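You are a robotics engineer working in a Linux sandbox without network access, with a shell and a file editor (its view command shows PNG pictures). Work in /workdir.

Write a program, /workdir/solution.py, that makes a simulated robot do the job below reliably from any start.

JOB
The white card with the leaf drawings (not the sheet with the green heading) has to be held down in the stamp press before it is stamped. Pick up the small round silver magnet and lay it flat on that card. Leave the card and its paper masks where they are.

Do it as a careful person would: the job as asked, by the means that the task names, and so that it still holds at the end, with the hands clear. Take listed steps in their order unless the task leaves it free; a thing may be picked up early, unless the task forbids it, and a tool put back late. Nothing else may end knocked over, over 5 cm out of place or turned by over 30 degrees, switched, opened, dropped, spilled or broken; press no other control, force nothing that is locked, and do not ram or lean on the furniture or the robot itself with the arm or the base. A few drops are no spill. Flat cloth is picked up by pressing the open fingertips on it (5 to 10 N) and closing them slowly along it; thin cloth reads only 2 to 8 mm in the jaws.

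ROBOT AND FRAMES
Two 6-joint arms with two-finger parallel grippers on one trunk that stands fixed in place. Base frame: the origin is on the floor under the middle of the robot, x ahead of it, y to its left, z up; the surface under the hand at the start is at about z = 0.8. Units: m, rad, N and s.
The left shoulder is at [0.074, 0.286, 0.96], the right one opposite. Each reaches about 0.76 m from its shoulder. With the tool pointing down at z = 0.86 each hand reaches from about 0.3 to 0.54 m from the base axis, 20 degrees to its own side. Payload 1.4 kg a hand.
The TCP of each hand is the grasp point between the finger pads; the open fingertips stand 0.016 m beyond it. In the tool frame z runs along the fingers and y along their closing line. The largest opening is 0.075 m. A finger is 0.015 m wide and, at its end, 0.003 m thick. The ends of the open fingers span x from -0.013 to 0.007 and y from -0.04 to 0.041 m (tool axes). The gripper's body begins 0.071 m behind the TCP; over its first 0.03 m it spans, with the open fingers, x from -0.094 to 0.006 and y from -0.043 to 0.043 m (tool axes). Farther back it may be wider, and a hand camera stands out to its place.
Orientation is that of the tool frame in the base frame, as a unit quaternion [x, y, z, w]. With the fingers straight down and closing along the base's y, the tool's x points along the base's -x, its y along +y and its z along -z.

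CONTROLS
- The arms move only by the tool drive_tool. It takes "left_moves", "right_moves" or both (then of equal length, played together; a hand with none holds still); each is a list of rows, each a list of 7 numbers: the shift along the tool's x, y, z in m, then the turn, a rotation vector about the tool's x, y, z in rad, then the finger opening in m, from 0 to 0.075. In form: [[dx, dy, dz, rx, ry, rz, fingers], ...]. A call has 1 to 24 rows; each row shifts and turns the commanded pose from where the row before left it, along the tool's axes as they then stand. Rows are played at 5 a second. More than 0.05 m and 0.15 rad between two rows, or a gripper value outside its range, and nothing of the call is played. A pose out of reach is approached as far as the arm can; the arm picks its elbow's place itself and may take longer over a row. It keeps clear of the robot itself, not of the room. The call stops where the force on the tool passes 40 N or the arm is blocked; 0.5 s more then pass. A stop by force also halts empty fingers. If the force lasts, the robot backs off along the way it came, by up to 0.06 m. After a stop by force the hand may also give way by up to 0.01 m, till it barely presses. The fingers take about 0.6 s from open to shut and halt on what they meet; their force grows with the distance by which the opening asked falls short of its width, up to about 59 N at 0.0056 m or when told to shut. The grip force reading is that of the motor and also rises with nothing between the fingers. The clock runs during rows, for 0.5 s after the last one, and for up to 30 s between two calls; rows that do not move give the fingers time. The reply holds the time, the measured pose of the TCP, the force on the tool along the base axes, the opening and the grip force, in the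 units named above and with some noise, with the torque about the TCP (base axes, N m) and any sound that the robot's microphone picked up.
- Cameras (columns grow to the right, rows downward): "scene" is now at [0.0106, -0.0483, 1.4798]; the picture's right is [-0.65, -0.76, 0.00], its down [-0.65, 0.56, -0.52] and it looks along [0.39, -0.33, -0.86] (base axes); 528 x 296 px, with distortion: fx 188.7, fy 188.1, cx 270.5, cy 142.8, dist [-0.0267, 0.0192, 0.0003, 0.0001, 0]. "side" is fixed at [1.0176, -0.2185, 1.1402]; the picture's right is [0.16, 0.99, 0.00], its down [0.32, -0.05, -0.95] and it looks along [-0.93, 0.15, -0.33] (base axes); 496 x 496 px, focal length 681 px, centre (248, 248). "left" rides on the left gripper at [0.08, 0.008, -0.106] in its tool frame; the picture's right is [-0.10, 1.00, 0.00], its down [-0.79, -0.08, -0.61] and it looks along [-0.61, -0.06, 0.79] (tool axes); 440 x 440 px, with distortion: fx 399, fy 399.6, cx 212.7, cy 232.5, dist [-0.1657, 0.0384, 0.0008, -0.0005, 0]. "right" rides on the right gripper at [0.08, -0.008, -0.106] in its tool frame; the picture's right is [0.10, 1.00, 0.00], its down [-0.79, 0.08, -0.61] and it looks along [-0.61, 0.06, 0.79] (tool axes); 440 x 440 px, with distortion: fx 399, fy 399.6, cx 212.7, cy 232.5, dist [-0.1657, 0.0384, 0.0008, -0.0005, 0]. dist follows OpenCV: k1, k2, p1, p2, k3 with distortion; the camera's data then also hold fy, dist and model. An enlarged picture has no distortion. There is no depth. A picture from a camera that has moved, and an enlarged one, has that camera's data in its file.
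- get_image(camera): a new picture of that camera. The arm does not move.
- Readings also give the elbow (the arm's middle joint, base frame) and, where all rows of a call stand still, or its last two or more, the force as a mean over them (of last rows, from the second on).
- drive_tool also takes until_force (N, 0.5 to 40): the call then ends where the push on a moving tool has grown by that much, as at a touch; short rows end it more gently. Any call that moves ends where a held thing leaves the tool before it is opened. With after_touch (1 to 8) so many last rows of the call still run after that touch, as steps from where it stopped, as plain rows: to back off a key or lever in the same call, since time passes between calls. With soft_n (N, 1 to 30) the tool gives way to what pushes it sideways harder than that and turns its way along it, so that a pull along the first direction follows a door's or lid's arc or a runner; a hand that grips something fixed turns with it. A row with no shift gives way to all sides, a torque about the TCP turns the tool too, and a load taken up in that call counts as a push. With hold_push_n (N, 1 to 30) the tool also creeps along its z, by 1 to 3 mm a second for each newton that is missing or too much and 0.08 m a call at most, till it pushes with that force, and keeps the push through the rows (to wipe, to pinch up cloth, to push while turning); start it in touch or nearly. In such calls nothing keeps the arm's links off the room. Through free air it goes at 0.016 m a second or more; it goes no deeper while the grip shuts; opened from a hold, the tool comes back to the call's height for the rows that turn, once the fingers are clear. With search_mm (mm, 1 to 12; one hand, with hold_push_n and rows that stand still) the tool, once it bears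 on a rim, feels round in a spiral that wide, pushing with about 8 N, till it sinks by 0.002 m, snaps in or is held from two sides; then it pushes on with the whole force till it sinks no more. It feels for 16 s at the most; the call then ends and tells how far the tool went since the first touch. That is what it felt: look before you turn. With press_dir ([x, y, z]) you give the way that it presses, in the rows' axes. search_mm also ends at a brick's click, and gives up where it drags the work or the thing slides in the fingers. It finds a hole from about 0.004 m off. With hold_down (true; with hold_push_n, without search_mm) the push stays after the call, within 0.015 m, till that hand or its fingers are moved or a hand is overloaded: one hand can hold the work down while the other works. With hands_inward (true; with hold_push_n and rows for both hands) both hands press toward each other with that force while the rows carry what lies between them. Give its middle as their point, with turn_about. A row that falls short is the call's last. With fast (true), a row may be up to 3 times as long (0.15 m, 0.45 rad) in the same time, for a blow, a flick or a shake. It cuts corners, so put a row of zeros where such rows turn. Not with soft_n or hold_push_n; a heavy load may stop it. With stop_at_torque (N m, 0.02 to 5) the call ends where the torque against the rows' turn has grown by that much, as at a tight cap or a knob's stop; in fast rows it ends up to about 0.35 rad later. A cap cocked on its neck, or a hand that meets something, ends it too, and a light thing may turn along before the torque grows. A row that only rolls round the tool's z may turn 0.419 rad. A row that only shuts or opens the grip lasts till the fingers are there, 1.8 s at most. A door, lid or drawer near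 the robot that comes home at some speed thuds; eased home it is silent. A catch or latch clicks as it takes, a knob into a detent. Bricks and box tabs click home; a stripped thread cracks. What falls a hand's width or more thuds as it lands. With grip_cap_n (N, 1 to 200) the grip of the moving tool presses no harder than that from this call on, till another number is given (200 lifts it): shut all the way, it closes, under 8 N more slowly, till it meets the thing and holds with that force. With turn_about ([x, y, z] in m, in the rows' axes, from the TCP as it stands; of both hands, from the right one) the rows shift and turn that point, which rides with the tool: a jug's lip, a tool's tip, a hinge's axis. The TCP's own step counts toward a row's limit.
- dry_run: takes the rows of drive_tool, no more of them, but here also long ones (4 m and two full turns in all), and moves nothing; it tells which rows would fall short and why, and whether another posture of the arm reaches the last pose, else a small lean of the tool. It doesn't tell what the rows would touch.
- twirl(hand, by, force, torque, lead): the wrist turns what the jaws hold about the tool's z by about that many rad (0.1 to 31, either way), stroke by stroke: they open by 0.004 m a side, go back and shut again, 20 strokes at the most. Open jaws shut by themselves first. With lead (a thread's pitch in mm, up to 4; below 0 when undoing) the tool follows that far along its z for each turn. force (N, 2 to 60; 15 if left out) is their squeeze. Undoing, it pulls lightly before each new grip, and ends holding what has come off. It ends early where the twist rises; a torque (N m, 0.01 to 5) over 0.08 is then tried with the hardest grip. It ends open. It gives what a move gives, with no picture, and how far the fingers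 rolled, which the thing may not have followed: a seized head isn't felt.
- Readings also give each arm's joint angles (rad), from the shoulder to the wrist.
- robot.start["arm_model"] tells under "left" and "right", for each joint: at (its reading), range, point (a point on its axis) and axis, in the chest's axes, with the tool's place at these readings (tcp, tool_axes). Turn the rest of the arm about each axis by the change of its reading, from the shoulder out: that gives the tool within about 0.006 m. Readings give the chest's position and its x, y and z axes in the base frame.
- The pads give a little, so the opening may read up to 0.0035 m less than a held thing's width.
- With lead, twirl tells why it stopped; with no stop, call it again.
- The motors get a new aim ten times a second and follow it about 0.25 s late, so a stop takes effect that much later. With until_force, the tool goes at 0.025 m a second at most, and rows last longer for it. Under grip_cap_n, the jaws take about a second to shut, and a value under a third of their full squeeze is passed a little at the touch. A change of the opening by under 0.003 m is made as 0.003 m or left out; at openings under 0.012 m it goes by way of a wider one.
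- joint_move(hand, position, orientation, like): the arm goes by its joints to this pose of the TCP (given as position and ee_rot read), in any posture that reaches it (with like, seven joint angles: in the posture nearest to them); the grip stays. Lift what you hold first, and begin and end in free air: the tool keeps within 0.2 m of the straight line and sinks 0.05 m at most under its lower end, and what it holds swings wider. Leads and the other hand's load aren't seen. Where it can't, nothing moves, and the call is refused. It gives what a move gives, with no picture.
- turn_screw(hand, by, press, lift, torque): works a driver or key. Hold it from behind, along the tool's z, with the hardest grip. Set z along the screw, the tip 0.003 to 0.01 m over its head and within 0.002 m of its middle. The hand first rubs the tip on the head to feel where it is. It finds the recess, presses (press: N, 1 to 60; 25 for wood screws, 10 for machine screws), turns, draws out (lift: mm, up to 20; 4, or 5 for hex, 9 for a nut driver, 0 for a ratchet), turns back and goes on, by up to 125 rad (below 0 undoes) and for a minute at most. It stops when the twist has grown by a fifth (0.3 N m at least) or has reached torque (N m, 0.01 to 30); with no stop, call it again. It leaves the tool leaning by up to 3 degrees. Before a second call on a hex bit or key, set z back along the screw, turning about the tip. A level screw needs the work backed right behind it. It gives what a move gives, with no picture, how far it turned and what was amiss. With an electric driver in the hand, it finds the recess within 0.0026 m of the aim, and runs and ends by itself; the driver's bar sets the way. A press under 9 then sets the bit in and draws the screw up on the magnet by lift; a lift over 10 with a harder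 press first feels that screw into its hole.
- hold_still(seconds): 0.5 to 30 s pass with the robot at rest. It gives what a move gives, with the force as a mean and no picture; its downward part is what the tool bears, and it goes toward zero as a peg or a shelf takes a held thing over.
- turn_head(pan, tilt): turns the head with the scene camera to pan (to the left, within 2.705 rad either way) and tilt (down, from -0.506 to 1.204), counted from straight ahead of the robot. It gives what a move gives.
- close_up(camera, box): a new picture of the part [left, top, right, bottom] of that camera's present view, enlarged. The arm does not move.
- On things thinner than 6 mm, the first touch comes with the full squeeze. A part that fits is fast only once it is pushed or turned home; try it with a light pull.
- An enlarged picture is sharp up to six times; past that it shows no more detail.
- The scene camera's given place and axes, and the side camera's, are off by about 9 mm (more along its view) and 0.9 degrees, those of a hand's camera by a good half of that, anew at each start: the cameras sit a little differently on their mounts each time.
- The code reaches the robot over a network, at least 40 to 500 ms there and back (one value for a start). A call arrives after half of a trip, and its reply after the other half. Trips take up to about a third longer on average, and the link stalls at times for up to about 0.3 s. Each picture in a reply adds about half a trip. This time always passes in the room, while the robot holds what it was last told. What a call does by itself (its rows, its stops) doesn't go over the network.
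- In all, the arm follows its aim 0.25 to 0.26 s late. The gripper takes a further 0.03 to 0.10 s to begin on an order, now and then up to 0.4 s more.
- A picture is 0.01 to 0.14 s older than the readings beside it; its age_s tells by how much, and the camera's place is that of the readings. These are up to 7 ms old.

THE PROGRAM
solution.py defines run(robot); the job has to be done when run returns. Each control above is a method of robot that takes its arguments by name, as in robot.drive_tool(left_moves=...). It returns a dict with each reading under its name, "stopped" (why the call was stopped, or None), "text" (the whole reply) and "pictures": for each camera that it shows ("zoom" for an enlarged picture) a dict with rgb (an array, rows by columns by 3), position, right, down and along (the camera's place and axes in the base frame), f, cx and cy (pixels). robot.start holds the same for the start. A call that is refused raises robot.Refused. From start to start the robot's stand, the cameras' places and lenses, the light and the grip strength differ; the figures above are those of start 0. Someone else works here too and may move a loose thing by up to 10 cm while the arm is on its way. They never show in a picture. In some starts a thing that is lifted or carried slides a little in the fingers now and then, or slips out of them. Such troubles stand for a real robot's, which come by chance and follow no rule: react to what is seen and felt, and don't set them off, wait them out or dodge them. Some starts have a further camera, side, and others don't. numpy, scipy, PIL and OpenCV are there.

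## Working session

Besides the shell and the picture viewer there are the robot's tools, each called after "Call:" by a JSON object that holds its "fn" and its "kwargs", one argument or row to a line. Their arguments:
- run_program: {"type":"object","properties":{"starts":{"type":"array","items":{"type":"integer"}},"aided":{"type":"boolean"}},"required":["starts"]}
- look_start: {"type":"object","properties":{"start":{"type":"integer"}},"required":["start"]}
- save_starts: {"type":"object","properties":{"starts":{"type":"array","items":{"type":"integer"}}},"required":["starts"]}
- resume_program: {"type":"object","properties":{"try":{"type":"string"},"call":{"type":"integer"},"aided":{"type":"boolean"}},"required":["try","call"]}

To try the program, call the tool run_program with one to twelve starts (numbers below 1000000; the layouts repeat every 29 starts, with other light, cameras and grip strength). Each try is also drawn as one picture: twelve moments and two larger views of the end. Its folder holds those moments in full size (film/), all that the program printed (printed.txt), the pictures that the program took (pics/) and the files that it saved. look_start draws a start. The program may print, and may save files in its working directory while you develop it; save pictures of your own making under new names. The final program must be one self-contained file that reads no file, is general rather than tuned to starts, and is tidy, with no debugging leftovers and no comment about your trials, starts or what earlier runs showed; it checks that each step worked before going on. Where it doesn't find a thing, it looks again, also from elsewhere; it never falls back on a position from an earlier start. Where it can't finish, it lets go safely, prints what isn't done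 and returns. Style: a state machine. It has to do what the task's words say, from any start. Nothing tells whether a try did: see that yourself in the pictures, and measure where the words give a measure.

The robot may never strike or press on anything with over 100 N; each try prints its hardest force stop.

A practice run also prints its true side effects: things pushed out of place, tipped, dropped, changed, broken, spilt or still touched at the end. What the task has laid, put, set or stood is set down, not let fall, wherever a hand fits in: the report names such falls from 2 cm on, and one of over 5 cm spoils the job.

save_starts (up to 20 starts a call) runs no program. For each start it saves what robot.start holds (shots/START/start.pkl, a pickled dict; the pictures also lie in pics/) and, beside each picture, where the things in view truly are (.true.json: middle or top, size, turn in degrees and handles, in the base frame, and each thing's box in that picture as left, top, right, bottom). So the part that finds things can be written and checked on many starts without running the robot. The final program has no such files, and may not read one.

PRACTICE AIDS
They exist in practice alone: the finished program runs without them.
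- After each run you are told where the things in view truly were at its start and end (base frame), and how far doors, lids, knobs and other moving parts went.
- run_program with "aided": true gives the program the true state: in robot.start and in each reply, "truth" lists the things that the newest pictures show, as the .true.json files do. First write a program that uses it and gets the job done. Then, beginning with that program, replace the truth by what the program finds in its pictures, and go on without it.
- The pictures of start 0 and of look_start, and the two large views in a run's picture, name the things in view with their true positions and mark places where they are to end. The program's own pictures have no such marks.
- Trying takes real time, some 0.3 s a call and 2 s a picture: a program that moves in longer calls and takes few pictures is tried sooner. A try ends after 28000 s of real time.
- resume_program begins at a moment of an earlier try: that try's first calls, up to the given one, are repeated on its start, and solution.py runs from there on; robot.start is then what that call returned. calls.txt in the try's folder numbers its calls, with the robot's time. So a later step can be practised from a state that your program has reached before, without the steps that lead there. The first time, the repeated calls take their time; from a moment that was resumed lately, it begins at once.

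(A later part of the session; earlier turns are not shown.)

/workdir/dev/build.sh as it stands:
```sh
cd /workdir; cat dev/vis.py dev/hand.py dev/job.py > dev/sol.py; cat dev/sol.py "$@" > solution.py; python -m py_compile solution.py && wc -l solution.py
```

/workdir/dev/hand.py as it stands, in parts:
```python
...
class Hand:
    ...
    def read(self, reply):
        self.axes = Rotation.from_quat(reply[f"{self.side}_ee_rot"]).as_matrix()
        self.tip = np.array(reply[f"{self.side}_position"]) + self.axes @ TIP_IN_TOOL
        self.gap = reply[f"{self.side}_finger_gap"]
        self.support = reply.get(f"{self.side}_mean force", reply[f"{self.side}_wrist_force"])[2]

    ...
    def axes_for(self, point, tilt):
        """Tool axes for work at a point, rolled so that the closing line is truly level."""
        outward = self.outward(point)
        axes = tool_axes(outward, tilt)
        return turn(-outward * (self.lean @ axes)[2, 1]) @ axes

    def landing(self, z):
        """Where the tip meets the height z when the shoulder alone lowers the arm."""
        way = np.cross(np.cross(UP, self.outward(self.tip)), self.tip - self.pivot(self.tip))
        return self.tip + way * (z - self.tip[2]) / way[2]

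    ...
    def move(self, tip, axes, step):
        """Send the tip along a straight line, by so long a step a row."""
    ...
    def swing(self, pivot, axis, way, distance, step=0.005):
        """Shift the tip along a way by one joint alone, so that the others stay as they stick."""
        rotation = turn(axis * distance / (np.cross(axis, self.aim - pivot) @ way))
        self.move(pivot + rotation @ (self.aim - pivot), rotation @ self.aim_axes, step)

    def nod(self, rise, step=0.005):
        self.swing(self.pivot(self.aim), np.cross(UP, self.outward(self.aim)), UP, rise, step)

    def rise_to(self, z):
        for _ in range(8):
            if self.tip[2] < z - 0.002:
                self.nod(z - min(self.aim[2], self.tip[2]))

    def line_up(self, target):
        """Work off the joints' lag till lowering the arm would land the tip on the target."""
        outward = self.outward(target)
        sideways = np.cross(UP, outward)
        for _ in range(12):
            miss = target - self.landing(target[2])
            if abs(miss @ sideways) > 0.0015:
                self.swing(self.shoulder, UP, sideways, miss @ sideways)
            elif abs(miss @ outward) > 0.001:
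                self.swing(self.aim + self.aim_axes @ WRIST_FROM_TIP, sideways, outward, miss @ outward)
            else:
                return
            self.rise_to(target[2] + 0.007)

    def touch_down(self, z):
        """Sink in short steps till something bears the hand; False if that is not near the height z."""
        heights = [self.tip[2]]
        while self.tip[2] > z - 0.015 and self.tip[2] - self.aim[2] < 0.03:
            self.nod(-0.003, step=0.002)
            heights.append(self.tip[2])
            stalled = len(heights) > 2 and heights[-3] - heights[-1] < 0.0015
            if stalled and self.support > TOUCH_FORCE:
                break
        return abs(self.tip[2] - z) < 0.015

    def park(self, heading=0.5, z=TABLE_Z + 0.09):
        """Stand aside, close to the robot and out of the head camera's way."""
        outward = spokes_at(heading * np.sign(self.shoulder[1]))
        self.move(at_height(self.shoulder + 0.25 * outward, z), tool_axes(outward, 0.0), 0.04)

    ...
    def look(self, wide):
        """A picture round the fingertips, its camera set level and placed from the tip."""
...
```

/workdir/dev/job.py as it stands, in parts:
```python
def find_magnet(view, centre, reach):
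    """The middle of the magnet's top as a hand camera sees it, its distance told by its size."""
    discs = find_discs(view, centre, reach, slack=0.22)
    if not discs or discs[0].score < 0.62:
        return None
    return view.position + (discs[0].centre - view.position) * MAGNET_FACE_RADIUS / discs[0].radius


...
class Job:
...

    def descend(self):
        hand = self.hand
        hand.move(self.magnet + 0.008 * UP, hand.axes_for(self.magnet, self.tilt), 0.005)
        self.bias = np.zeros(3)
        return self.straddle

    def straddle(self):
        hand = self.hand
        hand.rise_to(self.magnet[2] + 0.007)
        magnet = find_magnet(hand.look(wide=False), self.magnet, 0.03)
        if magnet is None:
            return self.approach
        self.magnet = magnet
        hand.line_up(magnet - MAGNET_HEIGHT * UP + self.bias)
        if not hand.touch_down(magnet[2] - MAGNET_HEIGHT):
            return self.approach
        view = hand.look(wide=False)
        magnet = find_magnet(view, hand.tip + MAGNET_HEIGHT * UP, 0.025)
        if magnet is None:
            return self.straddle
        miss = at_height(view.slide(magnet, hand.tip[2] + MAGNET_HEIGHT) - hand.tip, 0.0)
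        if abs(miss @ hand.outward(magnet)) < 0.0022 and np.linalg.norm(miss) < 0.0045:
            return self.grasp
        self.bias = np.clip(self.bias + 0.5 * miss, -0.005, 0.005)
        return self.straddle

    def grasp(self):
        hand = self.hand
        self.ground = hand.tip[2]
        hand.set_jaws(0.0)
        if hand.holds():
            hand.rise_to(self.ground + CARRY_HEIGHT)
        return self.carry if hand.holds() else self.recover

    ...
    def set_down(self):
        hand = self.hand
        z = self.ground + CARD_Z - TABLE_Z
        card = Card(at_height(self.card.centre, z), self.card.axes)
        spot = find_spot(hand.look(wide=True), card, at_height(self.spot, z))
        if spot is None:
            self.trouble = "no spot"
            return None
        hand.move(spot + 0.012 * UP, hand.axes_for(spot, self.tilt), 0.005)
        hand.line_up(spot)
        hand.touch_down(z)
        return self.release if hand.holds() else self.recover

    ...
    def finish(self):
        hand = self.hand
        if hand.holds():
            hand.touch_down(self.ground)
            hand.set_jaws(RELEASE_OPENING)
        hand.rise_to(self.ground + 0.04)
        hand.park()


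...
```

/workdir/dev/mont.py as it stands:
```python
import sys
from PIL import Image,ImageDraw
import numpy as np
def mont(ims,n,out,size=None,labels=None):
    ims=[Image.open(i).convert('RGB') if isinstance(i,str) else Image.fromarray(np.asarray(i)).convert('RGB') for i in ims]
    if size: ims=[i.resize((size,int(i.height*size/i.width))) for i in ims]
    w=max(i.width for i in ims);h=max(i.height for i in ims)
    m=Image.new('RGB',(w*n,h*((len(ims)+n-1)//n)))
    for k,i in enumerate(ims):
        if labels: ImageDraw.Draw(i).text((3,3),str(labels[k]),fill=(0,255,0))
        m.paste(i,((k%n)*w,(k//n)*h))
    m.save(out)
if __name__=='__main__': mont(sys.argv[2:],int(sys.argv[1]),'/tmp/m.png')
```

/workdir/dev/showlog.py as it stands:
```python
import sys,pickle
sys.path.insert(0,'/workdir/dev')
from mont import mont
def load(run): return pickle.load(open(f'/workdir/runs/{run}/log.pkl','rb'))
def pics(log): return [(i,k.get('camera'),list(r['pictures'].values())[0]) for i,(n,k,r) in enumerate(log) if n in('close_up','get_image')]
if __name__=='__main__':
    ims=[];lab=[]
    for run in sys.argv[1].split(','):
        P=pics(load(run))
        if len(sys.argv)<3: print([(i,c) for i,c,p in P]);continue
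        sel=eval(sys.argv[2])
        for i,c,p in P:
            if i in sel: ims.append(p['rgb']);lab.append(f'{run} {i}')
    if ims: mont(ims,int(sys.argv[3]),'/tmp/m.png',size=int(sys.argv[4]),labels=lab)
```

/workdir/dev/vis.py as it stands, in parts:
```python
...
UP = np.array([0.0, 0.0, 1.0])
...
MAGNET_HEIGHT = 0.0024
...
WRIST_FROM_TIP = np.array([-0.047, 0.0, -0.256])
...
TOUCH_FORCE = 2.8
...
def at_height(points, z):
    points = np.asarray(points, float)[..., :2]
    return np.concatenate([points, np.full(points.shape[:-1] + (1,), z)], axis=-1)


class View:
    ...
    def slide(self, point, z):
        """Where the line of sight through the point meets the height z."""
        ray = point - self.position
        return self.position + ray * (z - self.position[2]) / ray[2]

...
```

Call:
{"fn": "run_program", "kwargs": {
  "starts": [20,21,22,23],
  "aided": true
}}

```text
start 20: the program ran to its end; ended at 76 s after 52 calls; force stops 0; side effects: none; picture: runs/007_start20/film.png
truly, at the start (base frame, m): round magnet middle [0.55, 0.05, 0.803], turned -90.0 degrees; leaf card middle [0.43, -0.065, 0.809], turned -90.0 degrees; clear press lid middle [0.43, -0.232, 0.811], turned to 180.6 degrees (shut 0.0, open 180.0); round acorn mask middle [0.409, -0.071, 0.808], turned -90.0 degrees; big acorn mask middle [0.376, -0.041, 0.808], turned -90.0 degrees; beech leaf mask middle [0.429, -0.094, 0.809], turned -90.0 degrees; slim acorn mask middle [0.399, -0.052, 0.808], turned -90.0 degrees; stamp press middle [0.43, -0.072, 0.808], turned -90.0 degrees; birch leaf mask middle [0.443, -0.055, 0.809], turned -90.0 degrees; maple leaf mask middle [0.474, -0.086, 0.809], turned -90.0 degrees; bent tweezers middle [0.577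, -0.267, 0.81], turned 7.0 degrees; tweezers leg middle [0.573, -0.261, 0.807], turned to -0.0 degrees (shut 0.0, open 4.0); rust card base middle [0.565, 0.325, 0.8], turned -93.0 degrees; scrap dish middle [0.525, -0.415, 0.815], turned -90.0 degrees; bone folder middle [0.576, 0.412, 0.803], turned -2.0 degrees
truly, at the end (base frame, m): round magnet middle [0.395, -0.027, 0.809], turned -106.0 degrees; leaf card middle [0.426, -0.064, 0.808], turned -90.0 degrees; clear press lid middle [0.429, -0.232, 0.811], turned to 180.6 degrees (shut 0.0, open 180.0); scrap dish middle [0.525, -0.415, 0.815], turned -90.0 degrees; rust card base middle [0.565, 0.325, 0.8], turned -93.0 degrees; bone folder middle [0.576, 0.412, 0.803], turned -2.0 degrees; scoring board middle [0.58, 0.505, 0.805], turned -90.0 degrees; bent tweezers middle [0.577, -0.268, 0.81], turned 7.0 degrees; white card offcut middle [0.525, 0.625, 0.8], turned -111.0 degrees; tweezers leg middle [0.573, -0.261, 0.807], turned to -0.0 degrees (shut 0.0, open 4.0); beech leaf mask middle [0.425, -0.093, 0.809], turned -90.0 degrees; woodgrain stamp middle [0.62, -0.318, 0.804], turned -87.0 degrees; round acorn mask middle [0.404, -0.071, 0.808], turned -90.0 degrees; brown card offcut middle [0.55, 0.665, 0.8], turned -76.0 degrees; stamp press middle [0.427, -0.073, 0.808], turned -89.0 degrees; maple leaf mask middle [0.469, -0.085, 0.809], turned -90.0 degrees
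truly, parts that move: clear press lid turns from 0 (shut) to 180 (open) degrees: 180.6 at the start, 180.6 to 180.6 on the way, 180.6 at the end; tweezers leg turns from 0 (shut) to 4 (open) degrees: -0 at the start, -0 to -0 on the way, -0 at the end
The magnet lies flat on the leaf card.

start 21: the program ran to its end; ended at 84 s after 51 calls; force stops 0; side effects: none; picture: runs/007_start21/film.png
truly, at the start (base frame, m): round magnet middle [0.55, 0.05, 0.803], turned -90.0 degrees; leaf card middle [0.43, -0.065, 0.809], turned -90.0 degrees; big acorn mask middle [0.376, -0.041, 0.808], turned -90.0 degrees; round acorn mask middle [0.409, -0.071, 0.808], turned -90.0 degrees; slim acorn mask middle [0.399, -0.052, 0.808], turned -90.0 degrees; beech leaf mask middle [0.429, -0.094, 0.809], turned -90.0 degrees; stamp press middle [0.43, -0.072, 0.808], turned -90.0 degrees; clear press lid middle [0.43, -0.232, 0.811], turned to 180.6 degrees (shut 0.0, open 180.0); birch leaf mask middle [0.443, -0.055, 0.809], turned -90.0 degrees; maple leaf mask middle [0.474, -0.086, 0.809], turned -90.0 degrees; tweezers leg middle [0.573, -0.261, 0.807], turned to -0.0 degrees (shut 0.0, open 4.0); scrap dish middle [0.525, -0.415, 0.815], turned -90.0 degrees; rust card base middle [0.565, 0.325, 0.8], turned -93.0 degrees; woodgrain stamp middle [0.62, -0.318, 0.804], turned -87.0 degrees; bone folder middle [0.576, 0.412, 0.803], turned -2.0 degrees; black craft mat middle [0.713, -0.063, 0.801], turned -90.0 degrees
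truly, at the end (base frame, m): round magnet middle [0.408, -0.027, 0.81], turned -107.0 degrees; leaf card middle [0.43, -0.067, 0.809], turned -90.0 degrees; clear press lid middle [0.431, -0.233, 0.811], turned to 180.6 degrees (shut 0.0, open 180.0); scrap dish middle [0.525, -0.415, 0.815], turned -90.0 degrees; rust card base middle [0.565, 0.325, 0.8], turned -93.0 degrees; bone folder middle [0.576, 0.412, 0.803], turned -2.0 degrees; scoring board middle [0.58, 0.505, 0.805], turned -90.0 degrees; bent tweezers middle [0.577, -0.267, 0.81], turned 7.0 degrees; white card offcut middle [0.525, 0.625, 0.8], turned -111.0 degrees; tweezers leg middle [0.573, -0.261, 0.807], turned to -0.0 degrees (shut 0.0, open 4.0); beech leaf mask middle [0.429, -0.096, 0.809], turned -90.0 degrees; woodgrain stamp middle [0.62, -0.318, 0.804], turned -87.0 degrees; round acorn mask middle [0.409, -0.073, 0.808], turned -90.0 degrees; brown card offcut middle [0.55, 0.665, 0.8], turned -76.0 degrees; stamp press middle [0.43, -0.074, 0.808], turned -90.0 degrees; maple leaf mask middle [0.474, -0.087, 0.809], turned -90.0 degrees
truly, parts that move: clear press lid turns from 0 (shut) to 180 (open) degrees: 180.6 at the start, 180.6 to 180.6 on the way, 180.6 at the end; tweezers leg turns from 0 (shut) to 4 (open) degrees: -0 at the start, -0 to -0 on the way, -0 at the end
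The magnet lies flat on the leaf card.

start 22: the program ran to its end; ended at 127 s after 86 calls; force stops 0; side effects: none; picture: runs/007_start22/film.png
truly, at the start (base frame, m): round magnet middle [0.55, 0.05, 0.803], turned -90.0 degrees; leaf card middle [0.43, -0.065, 0.809], turned -90.0 degrees; big acorn mask middle [0.376, -0.041, 0.808], turned -90.0 degrees; round acorn mask middle [0.409, -0.071, 0.808], turned -90.0 degrees; slim acorn mask middle [0.399, -0.052, 0.808], turned -90.0 degrees; beech leaf mask middle [0.429, -0.094, 0.809], turned -90.0 degrees; stamp press middle [0.43, -0.072, 0.808], turned -90.0 degrees; clear press lid middle [0.43, -0.232, 0.811], turned to 180.6 degrees (shut 0.0, open 180.0); birch leaf mask middle [0.443, -0.055, 0.809], turned -90.0 degrees; maple leaf mask middle [0.474, -0.086, 0.809], turned -90.0 degrees; bent tweezers middle [0.577, -0.267, 0.81], turned 7.0 degrees; tweezers leg middle [0.573, -0.261, 0.807], turned to -0.0 degrees (shut 0.0, open 4.0); scrap dish middle [0.525, -0.415, 0.815], turned -90.0 degrees; small acorn mask middle [0.662, -0.083, 0.802], turned -115.0 degrees; rust card base middle [0.565, 0.325, 0.8], turned -93.0 degrees
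truly, at the end (base frame, m): round magnet middle [0.412, -0.032, 0.81], turned -106.0 degrees; leaf card middle [0.43, -0.066, 0.808], turned -90.0 degrees; scrap dish middle [0.525, -0.415, 0.815], turned -90.0 degrees; clear press lid middle [0.43, -0.233, 0.811], turned to 180.6 degrees (shut 0.0, open 180.0); rust card base middle [0.565, 0.325, 0.8], turned -93.0 degrees; bone folder middle [0.576, 0.412, 0.803], turned -2.0 degrees; scoring board middle [0.58, 0.505, 0.805], turned -90.0 degrees; white card offcut middle [0.525, 0.625, 0.8], turned -111.0 degrees; bent tweezers middle [0.577, -0.268, 0.81], turned 7.0 degrees; tweezers leg middle [0.573, -0.261, 0.808], turned to -0.0 degrees (shut 0.0, open 4.0); woodgrain stamp middle [0.62, -0.318, 0.804], turned -87.0 degrees; beech leaf mask middle [0.429, -0.095, 0.809], turned -90.0 degrees; brown card offcut middle [0.55, 0.665, 0.8], turned -76.0 degrees; round acorn mask middle [0.409, -0.072, 0.808], turned -90.0 degrees; stamp press middle [0.43, -0.074, 0.808], turned -90.0 degrees; maple leaf mask middle [0.474, -0.087, 0.809], turned -90.0 degrees
truly, parts that move: clear press lid turns from 0 (shut) to 180 (open) degrees: 180.6 at the start, 180.6 to 180.6 on the way, 180.6 at the end; tweezers leg turns from 0 (shut) to 4 (open) degrees: -0 at the start, -0 to -0 on the way, -0 at the end
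The magnet lies flat on the leaf card.

start 23: the program ran to its end; ended at 116 s after 72 calls; force stops 0; side effects: none; picture: runs/007_start23/film.png
truly, at the start (base frame, m): round magnet middle [0.55, 0.05, 0.803], turned -90.0 degrees; leaf card middle [0.43, -0.065, 0.809], turned -90.0 degrees; round acorn mask middle [0.409, -0.071, 0.808], turned -90.0 degrees; big acorn mask middle [0.376, -0.041, 0.808], turned -90.0 degrees; beech leaf mask middle [0.429, -0.094, 0.809], turned -90.0 degrees; slim acorn mask middle [0.399, -0.052, 0.808], turned -90.0 degrees; clear press lid middle [0.43, -0.232, 0.811], turned to 180.6 degrees (shut 0.0, open 180.0); stamp press middle [0.43, -0.072, 0.808], turned -90.0 degrees; birch leaf mask middle [0.443, -0.055, 0.809], turned -90.0 degrees; maple leaf mask middle [0.474, -0.086, 0.809], turned -90.0 degrees; bent tweezers middle [0.577, -0.267, 0.81], turned 7.0 degrees; tweezers leg middle [0.573, -0.261, 0.807], turned to -0.0 degrees (shut 0.0, open 4.0); scrap dish middle [0.525, -0.415, 0.815], turned -90.0 degrees; rust card base middle [0.565, 0.325, 0.8], turned -93.0 degrees
truly, at the end (base frame, m): round magnet middle [0.416, -0.034, 0.81], turned -106.0 degrees; leaf card middle [0.431, -0.065, 0.809], turned -90.0 degrees; clear press lid middle [0.43, -0.232, 0.811], turned to 180.6 degrees (shut 0.0, open 180.0); scrap dish middle [0.525, -0.415, 0.815], turned -90.0 degrees; rust card base middle [0.565, 0.325, 0.8], turned -93.0 degrees; bone folder middle [0.576, 0.412, 0.803], turned -2.0 degrees; scoring board middle [0.58, 0.505, 0.805], turned -90.0 degrees; white card offcut middle [0.525, 0.625, 0.8], turned -111.0 degrees; bent tweezers middle [0.577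, -0.267, 0.81], turned 7.0 degrees; tweezers leg middle [0.573, -0.261, 0.807], turned to -0.0 degrees (shut 0.0, open 4.0); woodgrain stamp middle [0.62, -0.318, 0.804], turned -87.0 degrees; beech leaf mask middle [0.43, -0.094, 0.809], turned -90.0 degrees; brown card offcut middle [0.55, 0.665, 0.8], turned -76.0 degrees; round acorn mask middle [0.409, -0.071, 0.808], turned -90.0 degrees; stamp press middle [0.431, -0.072, 0.808], turned -90.0 degrees; maple leaf mask middle [0.475, -0.086, 0.809], turned -90.0 degrees
truly, parts that move: clear press lid turns from 0 (shut) to 180 (open) degrees: 180.6 at the start, 180.6 to 180.6 on the way, 180.6 at the end; tweezers leg turns from 0 (shut) to 4 (open) degrees: -0 at the start, -0 to -0 on the way, -0 at the end
The magnet lies flat on the leaf card.
```

```bash
cd /workdir && cut -c1-170 runs/007_start20/out.txt
```

```text
STATE clear_view call 1 left tip [299.0, 145.7, 955.4] aimz 955.4 gap 75.0 tilt None
STATE seek_card call 3 left tip [275.5, 420.4, 891.1] aimz 891.0 gap 65.0 tilt None
   pic 4 scene ([0.55, 0.05, 0.803], 0)
    find_card [413.1, -65.4, 809.0]
   pic 5 scene ([0.55, 0.05, 0.803], 0)
    find_spot [397.1, -32.4, 809.0]
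STATE seek_magnet call 6 left tip [275.5, 420.4, 891.1] aimz 891.0 gap 65.0 tilt None
   pic 6 scene ([0.55, 0.05, 0.803], 0)
    find_discs [([345.5, 3.1, 803.4], 9.1, 0.39)]
   pic 7 scene ([0.55, 0.05, 0.803], 0)
    find_discs [([532.8, 53.8, 803.4], 9.3, 0.84)]
   pic 8 scene ([0.55, 0.05, 0.803], 0)
    find_discs [([328.7, -122.1, 803.4], 9.9, 0.41), ([478.3, -343.7, 803.4], 8.5, 0.33)]
   pic 9 scene ([0.55, 0.05, 0.803], 0)
    find_discs [([617.5, -170.5, 803.4], 7.7, 0.49), ([608.7, -353.4, 803.4], 8.0, 0.47)]
   pic 10 scene ([0.55, 0.05, 0.803], 0)
    find_discs [([478.1, 215.9, 803.4], 8.0, 0.42), ([466.4, 159.9, 803.4], 9.7, 0.33)]
   pic 11 scene ([0.55, 0.05, 0.803], 0)
    find_discs []
STATE choose_hand call 12 left tip [275.5, 420.4, 891.1] aimz 891.0 gap 65.0 tilt None
STATE calibrate call 12 left tip [275.5, 420.4, 891.1] aimz 891.0 gap 65.0 tilt 25
   pic 12 left ([0.55, 0.05, 0.803], 0)
    find_tip [-3.8, -22.4, 142.4]
STATE approach call 13 left tip [275.5, 420.4, 891.1] aimz 891.0 gap 65.0 tilt 25
   pic 14 left ([0.55, 0.05, 0.803], 0)
    find_lean [1.64 3.   0.  ]
    look tip [514.4, 62.8, 852.8]
    find_discs [([562.2, 33.5, 803.4], 9.7, 0.84), ([630.4, -10.8, 803.4], 7.4, 0.57)]
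    find_magnet [551.4, 40.2, 814.1]
STATE descend call 15 left tip [514.4, 62.8, 852.8] aimz 851.0 gap 34.1 tilt 28
STATE straddle call 16 left tip [552.0, 43.3, 826.4] aimz 822.1 gap 34.1 tilt 28
   pic 16 left ([0.55, 0.05, 0.803], 0)
    look tip [552.0, 43.3, 826.4]
    find_discs [([552.8, 40.0, 814.1], 8.9, 0.89), ([546.6, 58.1, 814.1], 9.3, 0.42)]
    find_magnet [553.1, 39.8, 813.8]
    swing side -2.6 -> [552.5, 41.2, 827.0] lag 5.0 f -0.2
    swing out 5.1 -> [556.2, 38.6, 826.5] lag 2.8 f 0.4
    swing z -3.0 -> [555.3, 37.7, 825.6] lag 4.9 f -0.3
    swing z -3.0 -> [555.8, 37.0, 825.6] lag 7.9 f 1.9
    swing z -3.0 -> [554.6, 37.8, 821.9] lag 7.2 f 1.4
    swing z -3.0 -> [553.1, 38.5, 816.8] lag 5.1 f 0.1
    swing z -3.0 -> [553.7, 38.0, 815.8] lag 7.1 f 1.6
    swing z -3.0 -> [552.4, 38.2, 812.1] lag 6.4 f 0.5
    swing z -3.0 -> [552.8, 38.1, 812.0] lag 9.3 f 2.2
    swing z -3.0 -> [552.8, 37.6, 812.0] lag 12.3 f 3.8
   pic 27 left ([0.55, 0.05, 0.803], 0)
    look tip [552.8, 37.6, 812.0]
    find_discs [([552.2, 40.0, 814.4], 8.8, 1.0), ([553.6, 25.8, 814.4], 7.0, 0.32)]
    find_magnet [553.8, 39.1, 813.0]
STATE grasp call 28 left tip [552.8, 37.6, 812.0] aimz 799.7 gap 34.1 tilt 28
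    set_jaws gap 17.7 tip [552.7, 37.0, 811.8]
    swing z 39.3 -> [554.2, 36.7, 827.2] lag -12.2 f -2.6
    swing z 11.8 -> [557.1, 35.3, 837.9] lag -13.3 f -2.4
STATE carry call 31 left tip [557.1, 35.3, 837.9] aimz 851.2 gap 17.7 tilt 28
STATE set_down call 32 left tip [399.0, -30.8, 847.1] aimz 851.2 gap 17.7 tilt 28
   pic 32 left ([0.399, -0.016, 0.838], 3)
    find_lean [2.57 3.21 0.  ]
    look tip [399.0, -30.8, 847.1]
    find_spot [395.1, -42.4, 820.0]
    swing side -1.6 -> [396.7, -42.8, 838.4] lag 6.4 f 1.5
    swing out 3.5 -> [397.8, -45.3, 839.2] lag 6.1 f 1.2
    swing out 1.1 -> [397.9, -45.3, 839.1] lag 5.6 f 0.5
    swing z -3.0 -> [398.9, -46.6, 837.9] lag 7.4 f 1.9
    swing z -3.0 -> [398.6, -46.0, 834.4] lag 6.9 f 0.6
    swing z -3.0 -> [397.7, -45.6, 831.2] lag 6.7 f 1.4
    swing z -3.0 -> [397.8, -44.6, 828.9] lag 7.4 f 1.1
    swing z -3.0 -> [394.8, -42.9, 821.7] lag 3.2 f 0.4
    swing z -3.0 -> [394.8, -43.0, 820.1] lag 4.6 f 1.0
    swing z -3.0 -> [395.2, -42.6, 818.7] lag 6.2 f 0.7
    swing z -3.0 -> [395.4, -42.3, 818.5] lag 9.0 f 2.6
    swing z -3.0 -> [395.5, -42.2, 818.4] lag 11.9 f 2.3
    swing z -3.0 -> [395.2, -42.4, 818.2] lag 14.7 f 3.5
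STATE release call 47 left tip [395.2, -42.4, 818.2] aimz 803.5 gap 17.7 tilt 28
    set_jaws gap 26.7 tip [396.0, -41.6, 818.0]
    swing z 41.5 -> [398.9, -45.2, 839.3] lag -6.3 f -1.1
    swing z 5.7 -> [399.0, -45.7, 843.5] lag -7.8 f -2.5
STATE inspect call 50 left tip [399.0, -45.7, 843.5] aimz 851.3 gap 26.7 tilt 28
   pic 50 left ([0.395, -0.027, 0.809], 1)
    find_lean [1.92 3.37 0.  ]
    look tip [399.0, -45.7, 843.5]
    find_discs [([394.5, -42.3, 820.6], 9.4, 1.0), ([432.1, -69.3, 820.6], 7.2, 0.31)]
    find_magnet [391.4, -38.3, 825.4]
    lies_on_paper True
STATE finish call 51 left tip [399.0, -45.7, 843.5] aimz 851.3 gap 26.7 tilt 28
    swing z 8.5 -> [400.8, -47.8, 852.5] lag -7.4 f -1.7
```

View /workdir/runs/007_start20/film.png

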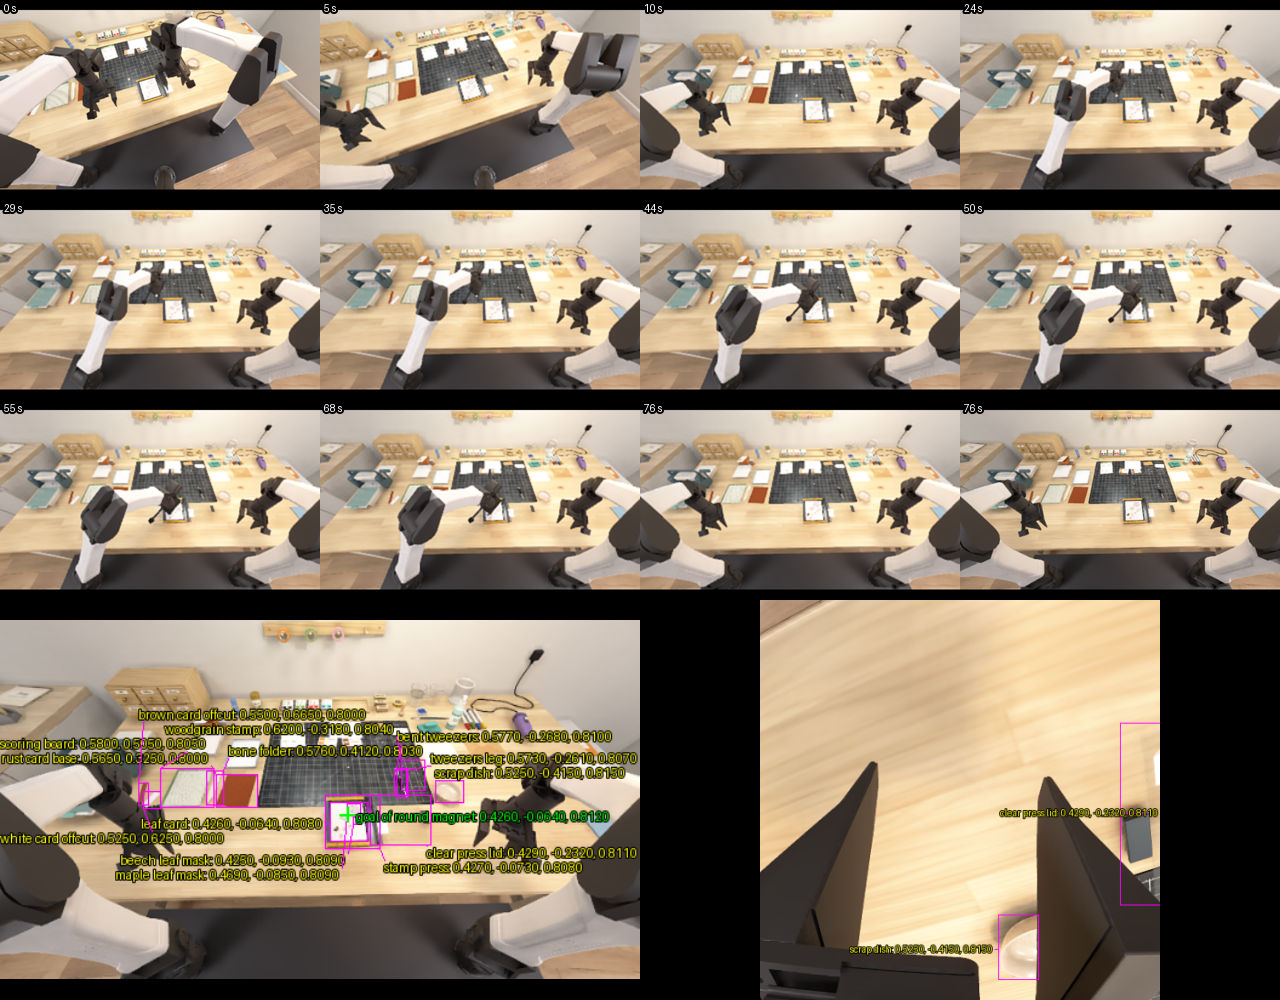

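```bash
cd /workdir && cat > dev/tr.py <<'E'
import sys;sys.path.insert(0,'/workdir/dev')
from showlog import load
for run in sys.argv[1:]:
    print(run);last={}
    for i,(n,k,r) in enumerate(load(run)):
        T={t['name']:(t['centre'],t.get('tilt')) for t in r.get('truth',[]) if t['name'] in('round magnet','leaf card','stamp press','black craft mat')}
        ch={a:b for a,b in T.items() if last.get(a)!=b};last.update(T)
        if ch: print(i,n,r.get('t'),ch)
E
python dev/tr.py 007_start20 007_start21; python dev/showlog.py 007_start20 "[5,7,14,27,32,50]" 3 440
```

```text
007_start20
0 start 0.0 {'round magnet': ([0.55, 0.05, 0.803], 0), 'leaf card': ([0.43, -0.065, 0.809], 1), 'stamp press': ([0.43, -0.072, 0.808], 1)}
13 drive_tool 14.4 {'black craft mat': ([0.713, -0.063, 0.801], 0)}
28 drive_tool 35.0 {'round magnet': ([0.549, 0.047, 0.804], 2), 'black craft mat': ([0.714, -0.063, 0.801], 0)}
29 drive_tool 37.8 {'round magnet': ([0.55, 0.046, 0.817], 3)}
30 drive_tool 39.4 {'round magnet': ([0.553, 0.045, 0.827], 3)}
31 drive_tool 44.0 {'round magnet': ([0.399, -0.016, 0.838], 3)}
33 drive_tool 46.2 {'round magnet': ([0.398, -0.027, 0.83], 3)}
34 drive_tool 47.4 {'round magnet': ([0.398, -0.027, 0.829], 3)}
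35 drive_tool 48.6 {'round magnet': ([0.399, -0.03, 0.83], 3)}
37 drive_tool 51.2 {'round magnet': ([0.4, -0.031, 0.829], 3)}
38 drive_tool 52.6 {'round magnet': ([0.399, -0.031, 0.825], 3)}
39 drive_tool 54.0 {'round magnet': ([0.399, -0.03, 0.822], 3)}
40 drive_tool 55.4 {'round magnet': ([0.398, -0.03, 0.82], 3)}
41 drive_tool 56.8 {'round magnet': ([0.396, -0.028, 0.813], 3)}
42 drive_tool 58.2 {'round magnet': ([0.396, -0.028, 0.812], 3)}
43 drive_tool 59.6 {'round magnet': ([0.396, -0.026, 0.809], 1), 'leaf card': ([0.426, -0.064, 0.808], 1), 'stamp press': ([0.427, -0.073, 0.808], 1)}
47 drive_tool 65.5 {'round magnet': ([0.395, -0.027, 0.809], 1)}
007_start21
0 start 0.0 {'round magnet': ([0.55, 0.05, 0.803], 0), 'leaf card': ([0.43, -0.065, 0.809], 1), 'stamp press': ([0.43, -0.072, 0.808], 1), 'black craft mat': ([0.713, -0.063, 0.801], 0)}
28 close_up None {'black craft mat': ([0.714, -0.063, 0.801], 0)}
29 drive_tool 42.6 {'round magnet': ([0.549, 0.048, 0.803], 0)}
30 drive_tool 45.6 {'round magnet': ([0.552, 0.047, 0.818], 1)}
31 drive_tool 47.3 {'round magnet': ([0.554, 0.045, 0.828], 2)}
32 drive_tool 51.7 {'round magnet': ([0.417, -0.015, 0.834], 1)}
34 drive_tool 54.4 {'round magnet': ([0.409, -0.027, 0.826], 0)}
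35 drive_tool 55.8 {'round magnet': ([0.411, -0.029, 0.827], 1)}
36 drive_tool 57.2 {'round magnet': ([0.412, -0.031, 0.827], 1)}
37 drive_tool 58.8 {'round magnet': ([0.413, -0.032, 0.828], 2)}
38 drive_tool 60.3 {'round magnet': ([0.411, -0.031, 0.823], 1)}
39 drive_tool 61.9 {'round magnet': ([0.411, -0.03, 0.821], 1)}
40 drive_tool 63.5 {'round magnet': ([0.41, -0.03, 0.817], 0)}
41 drive_tool 65.1 {'round magnet': ([0.41, -0.03, 0.815], 0)}
42 drive_tool 66.7 {'round magnet': ([0.41, -0.029, 0.813], 0)}
43 drive_tool 68.3 {'round magnet': ([0.408, -0.027, 0.81], 1), 'leaf card': ([0.43, -0.067, 0.808], 1), 'stamp press': ([0.43, -0.074, 0.808], 1)}
47 drive_tool 76.2 {'leaf card': ([0.43, -0.067, 0.809], 1)}
```

View /tmp/m.png

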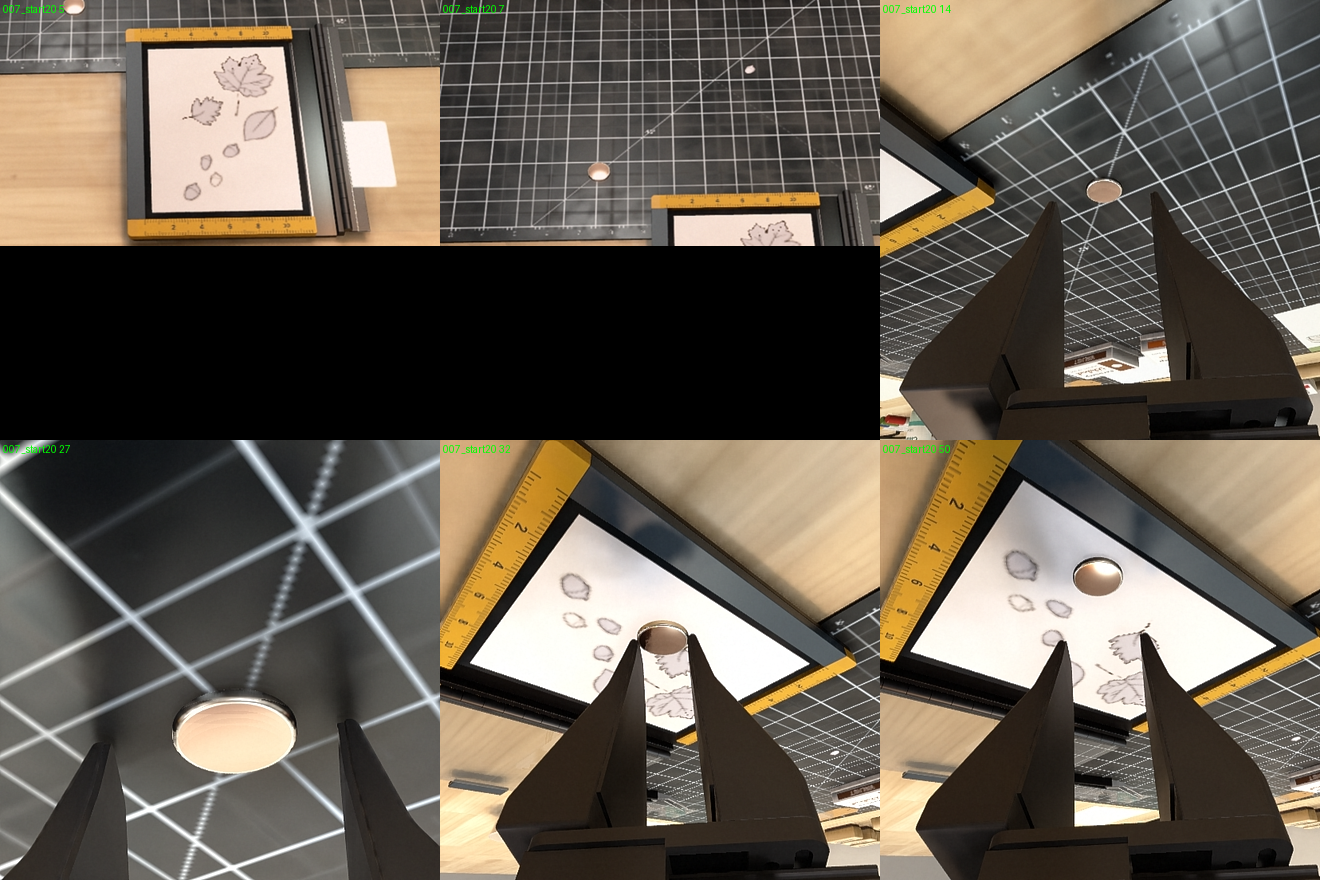

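```bash
cd /workdir && sed -n '/STATE approach/,/STATE carry/p' runs/007_start22/out.txt | cut -c1-130 | grep -v 'look tip'; sed -n '/STATE set_down/,$p' runs/007_start21/out.txt | cut -c1-130
```

```text
STATE approach call 13 left tip [277.1, 418.8, 892.3] aimz 891.0 gap 65.0 tilt 26
   pic 14 left ([0.55, 0.05, 0.803], 0)
    find_lean [0.26 1.45 0.  ]
    find_discs [([557.5, 39.6, 803.4], 9.4, 0.84), ([533.5, 10.8, 803.4], 7.3, 0.53)]
    find_magnet [550.7, 43.6, 810.0]
STATE descend call 15 left tip [530.1, 59.1, 855.9] aimz 851.0 gap 34.1 tilt 27
STATE straddle call 16 left tip [549.1, 46.4, 822.4] aimz 818.0 gap 34.1 tilt 27
   pic 16 left ([0.55, 0.05, 0.803], 0)
    find_discs [([550.7, 43.6, 810.0], 8.9, 0.87), ([547.5, 62.0, 810.0], 10.7, 0.38)]
    find_magnet [551.7, 43.0, 809.2]
    swing side -1.8 -> [549.2, 44.5, 822.3] lag 4.2 f 0.2
    swing out 6.9 -> [555.2, 40.1, 825.6] lag 5.4 f 0.3
    swing z -3.0 -> [557.3, 38.7, 826.2] lag 9.0 f 1.9
    swing z -3.0 -> [556.6, 39.3, 821.2] lag 7.0 f 1.4
    swing z -3.0 -> [554.8, 40.5, 816.8] lag 5.6 f 0.5
    swing z -3.0 -> [555.6, 40.3, 816.4] lag 8.1 f 1.4
    swing z -3.0 -> [553.4, 41.1, 812.1] lag 6.9 f 0.1
    swing z -3.0 -> [553.0, 41.8, 808.5] lag 6.2 f 0.3
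    swing z -3.0 -> [553.1, 41.4, 808.1] lag 8.8 f 1.8
    swing z -3.0 -> [553.5, 41.7, 807.6] lag 11.3 f 2.2
    swing z -3.0 -> [553.4, 41.5, 807.4] lag 14.1 f 4.0
   pic 28 left ([0.55, 0.05, 0.803], 0)
    find_discs [([550.1, 44.1, 809.8], 8.8, 0.97), ([564.6, 62.9, 809.8], 7.5, 0.32)]
    find_magnet [552.2, 42.9, 808.3]
STATE straddle call 29 left tip [553.4, 41.5, 807.4] aimz 793.3 gap 34.1 tilt 27
    swing z 23.0 -> [554.1, 40.8, 809.5] lag -6.9 f -1.3
    swing z 6.7 -> [555.3, 40.4, 814.6] lag -8.5 f -1.9
   pic 31 left ([0.55, 0.05, 0.803], 0)
    find_discs [([553.1, 41.8, 809.2], 9.1, 0.94), ([546.6, 60.0, 809.2], 9.8, 0.4)]
    find_magnet [551.5, 42.7, 810.4]
    swing out -4.7 -> [553.3, 41.1, 815.6] lag -6.0 f -0.9
    swing out -2.3 -> [550.6, 42.5, 814.5] lag -6.3 f -0.7
    swing z -3.0 -> [548.6, 43.6, 813.8] lag -4.1 f -1.0
    swing z -3.0 -> [548.8, 44.3, 812.9] lag -2.0 f -0.1
    swing z -3.0 -> [547.6, 44.3, 811.7] lag -0.2 f -0.5
    swing z -3.0 -> [548.1, 43.8, 812.4] lag 3.5 f 0.6
    swing z -3.0 -> [548.5, 43.9, 812.2] lag 6.3 f 0.9
    swing z -3.0 -> [548.4, 43.4, 811.0] lag 8.1 f 1.6
    swing z -3.0 -> [547.5, 44.2, 807.6] lag 7.7 f 1.4
    swing z -3.0 -> [547.4, 44.1, 807.4] lag 10.5 f 2.4
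    swing z -3.0 -> [547.5, 44.0, 807.3] lag 13.4 f 3.8
   pic 43 left ([0.55, 0.05, 0.803], 0)
    find_discs [([549.9, 43.7, 809.7], 8.8, 0.94), ([522.4, 56.5, 809.7], 10.3, 0.32)]
    find_magnet [551.4, 42.9, 808.6]
STATE straddle call 44 left tip [547.5, 44.0, 807.3] aimz 793.9 gap 34.1 tilt 27
    swing z 23.5 -> [549.0, 44.0, 809.1] lag -8.5 f -1.6
    swing z 8.3 -> [550.0, 43.2, 815.6] lag -10.3 f -2.0
   pic 46 left ([0.55, 0.05, 0.803], 0)
    find_discs [([551.9, 43.3, 810.4], 8.9, 0.9), ([528.4, 29.4, 810.4], 7.3, 0.39)]
    find_magnet [552.1, 43.1, 810.2]
    swing side 1.7 -> [550.3, 43.4, 816.0] lag -9.9 f -1.7
    swing out 3.0 -> [553.4, 42.1, 818.9] lag -8.0 f -1.1
    swing z -3.0 -> [554.0, 42.1, 818.1] lag -5.8 f -0.5
    swing z -3.0 -> [553.1, 42.7, 817.6] lag -3.3 f -0.6
    swing z -3.0 -> [552.2, 42.5, 818.1] lag 0.2 f -0.6
    swing z -3.0 -> [553.3, 42.2, 817.8] lag 2.9 f 0.8
    swing z -3.0 -> [552.4, 43.1, 816.6] lag 4.6 f 0.8
    swing z -3.0 -> [552.6, 43.1, 816.3] lag 7.3 f 0.5
    swing z -3.0 -> [551.9, 43.2, 813.3] lag 7.4 f 1.1
    swing z -3.0 -> [551.1, 43.5, 810.1] lag 7.2 f 0.6
    swing z -3.0 -> [551.8, 42.8, 809.5] lag 9.6 f 2.1
    swing z -3.0 -> [551.5, 43.3, 807.6] lag 10.7 f 2.2
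    swing z -3.0 -> [551.5, 43.2, 807.4] lag 13.5 f 3.5
    swing z -3.0 -> [551.6, 43.5, 807.2] lag 16.3 f 4.0
   pic 61 left ([0.55, 0.05, 0.803], 0)
    find_discs [([550.3, 44.9, 809.6], 8.8, 0.96), ([525.3, 56.3, 809.6], 8.8, 0.31)]
    find_magnet [552.0, 44.0, 808.4]
STATE grasp call 62 left tip [551.6, 43.5, 807.2] aimz 790.9 gap 34.1 tilt 27
    set_jaws gap 17.5 tip [551.3, 41.3, 807.3]
    swing z 43.3 -> [554.8, 40.3, 825.6] lag -9.1 f -1.2
    swing z 8.6 -> [554.9, 40.4, 830.7] lag -12.6 f -2.2
    swing z 3.5 -> [557.7, 39.0, 841.0] lag -5.8 f -0.2
STATE carry call 66 left tip [557.7, 39.0, 841.0] aimz 846.8 gap 17.5 tilt 27
STATE set_down call 33 left tip [418.2, -29.0, 842.2] aimz 847.0 gap 17.8 tilt 28
   pic 33 left ([0.417, -0.015, 0.834], 1)
    find_lean [2.9  1.17 0.  ]
    look tip [418.2, -29.0, 842.2]
    find_spot [408.2, -41.7, 817.5]
    swing out 4.8 -> [411.1, -43.1, 834.8] lag 3.8 f 0.8
    swing out 1.6 -> [412.5, -44.3, 835.1] lag 3.6 f 1.1
    swing z -3.0 -> [413.5, -46.1, 835.2] lag 6.7 f 1.5
    swing z -3.0 -> [411.6, -44.9, 830.2] lag 4.7 f 1.4
    swing z -3.0 -> [411.1, -44.5, 828.2] lag 5.6 f 0.5
    swing z -3.0 -> [410.7, -43.7, 825.0] lag 5.5 f 0.7
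    swing z -3.0 -> [410.1, -43.7, 822.6] lag 6.1 f 0.5
    swing z -3.0 -> [409.6, -43.4, 820.5] lag 7.0 f 0.9
    swing z -3.0 -> [408.9, -41.8, 816.7] lag 6.2 f 0.8
    swing z -3.0 -> [408.9, -41.9, 816.6] lag 9.1 f 1.9
    swing z -3.0 -> [409.0, -41.7, 816.3] lag 11.8 f 2.8
STATE release call 46 left tip [409.0, -41.7, 816.3] aimz 804.6 gap 17.6 tilt 28
    set_jaws gap 26.6 tip [408.4, -42.7, 816.5]
    swing z 39.0 -> [411.8, -45.6, 837.2] lag -6.8 f -2.0
    swing z 6.3 -> [413.9, -47.3, 844.2] lag -6.1 f -1.3
STATE inspect call 49 left tip [413.9, -47.3, 844.2] aimz 850.4 gap 26.6 tilt 28
   pic 49 left ([0.408, -0.027, 0.81], 1)
    find_lean [2.85 1.64 0.  ]
    look tip [413.9, -47.3, 844.2]
    find_discs [([408.2, -40.9, 818.7], 9.2, 1.0), ([393.3, -14.3, 818.7], 7.1, 0.12)]
    find_magnet [406.4, -38.8, 821.5]
    lies_on_paper True
STATE finish call 50 left tip [413.9, -47.3, 844.2] aimz 850.4 gap 26.6 tilt 28
    swing z 5.2 -> [414.2, -47.7, 847.7] lag -7.9 f -2.4
```

```bash
cd /workdir && python - <<'E'
import re
s=open('dev/hand.py').read()
a=s.index('    def line_up(');b=s.index('    def park(')
s=s[:a]+'''    def line_up(self, target):
        """Work off the joints' lag till lowering the arm would land the tip on the target."""
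        outward = self.outward(target)
        sideways = np.cross(UP, outward)
        for _ in range(6):
            miss = target - self.landing(target[2])
            if self.tip[2] < target[2] + 0.004:
                return
            if abs(miss @ sideways) > 0.002:
                self.swing(self.shoulder, UP, sideways, 0.8 * miss @ sideways)
            elif abs(miss @ outward) > 0.0012:
                self.swing(self.aim + self.aim_axes @ WRIST_FROM_TIP, sideways, outward, 0.8 * miss @ outward)
            else:
                return

    def touch_down(self, target):
        """Sink toward the target in short steps till something bears the hand; False if not at its height."""
        heights = [self.tip[2]]
        while self.aim[2] > max(target[2] - 0.035, self.tip[2] - 0.025):
            if self.support < TOUCH_FORCE:
                self.line_up(target)
            self.nod(-0.003, step=0.002)
            heights.append(self.tip[2])
            stalled = len(heights) > 2 and heights[-3] - heights[-1] < 0.0015
            if stalled and self.support > TOUCH_FORCE:
                break
        return abs(self.tip[2] - target[2]) < 0.006

'''+s[b:]
open('dev/hand.py','w').write(s)
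s=open('dev/vis.py').read().replace('0.00895','0.00885');open('dev/vis.py','w').write(s)
s=open('dev/job.py').read()
a=s.index('    def descend(');b=s.index('    def grasp(')
s=s[:a]+'''    def descend(self):
        hand = self.hand
        hand.move(self.magnet + 0.008 * UP, hand.axes_for(self.magnet, self.tilt), 0.005)
        magnet = find_magnet(hand.look(wide=False), self.magnet, 0.03)
        if magnet is None:
            return self.approach
        self.magnet = magnet
        return self.straddle

    def straddle(self):
        hand = self.hand
        hand.rise_to(self.magnet[2] + 0.007)
        if not hand.touch_down(self.magnet - MAGNET_HEIGHT * UP):
            return self.approach
        view = hand.look(wide=False)
        magnet = find_magnet(view, hand.tip + MAGNET_HEIGHT * UP, 0.025)
        if magnet is None:
            return self.approach
        self.magnet = view.slide(magnet, hand.tip[2] + MAGNET_HEIGHT)
        miss = at_height(self.magnet - hand.tip, 0.0)
        between = abs(miss @ hand.outward(magnet)) < 0.0022 and np.linalg.norm(miss) < 0.0045
        return self.grasp if between else self.straddle

'''+s[b:]
s=s.replace('''        hand.line_up(spot)
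        hand.touch_down(z)
''','''        hand.touch_down(spot)
''').replace("hand.touch_down(self.ground)","hand.touch_down(hand.landing(self.ground))")
open('dev/job.py','w').write(s)
E
cat > dev/summ.py <<'E'
import sys,glob,re
sys.path.insert(0,'/workdir/dev')
from showlog import load
import numpy as np
for d in sorted(glob.glob(f'/workdir/runs/{sys.argv[1]}_*'),key=lambda s:int(s.split('start')[1])):
    t=open(d+'/out.txt').read()
    st=re.findall(r'STATE (\w+)',t)
    print(d.split('/')[-1],re.findall(r'STATE \w+ call \d+ (\w)',t)[-1],' '.join(s[:6] for s in st[5:]),'|',[l.strip()[:90] for l in t.split('\n') if '!!' in l or 'EXC' in l])
E
bash dev/build.sh dev/dbg.py
```

```text
678 solution.py
```

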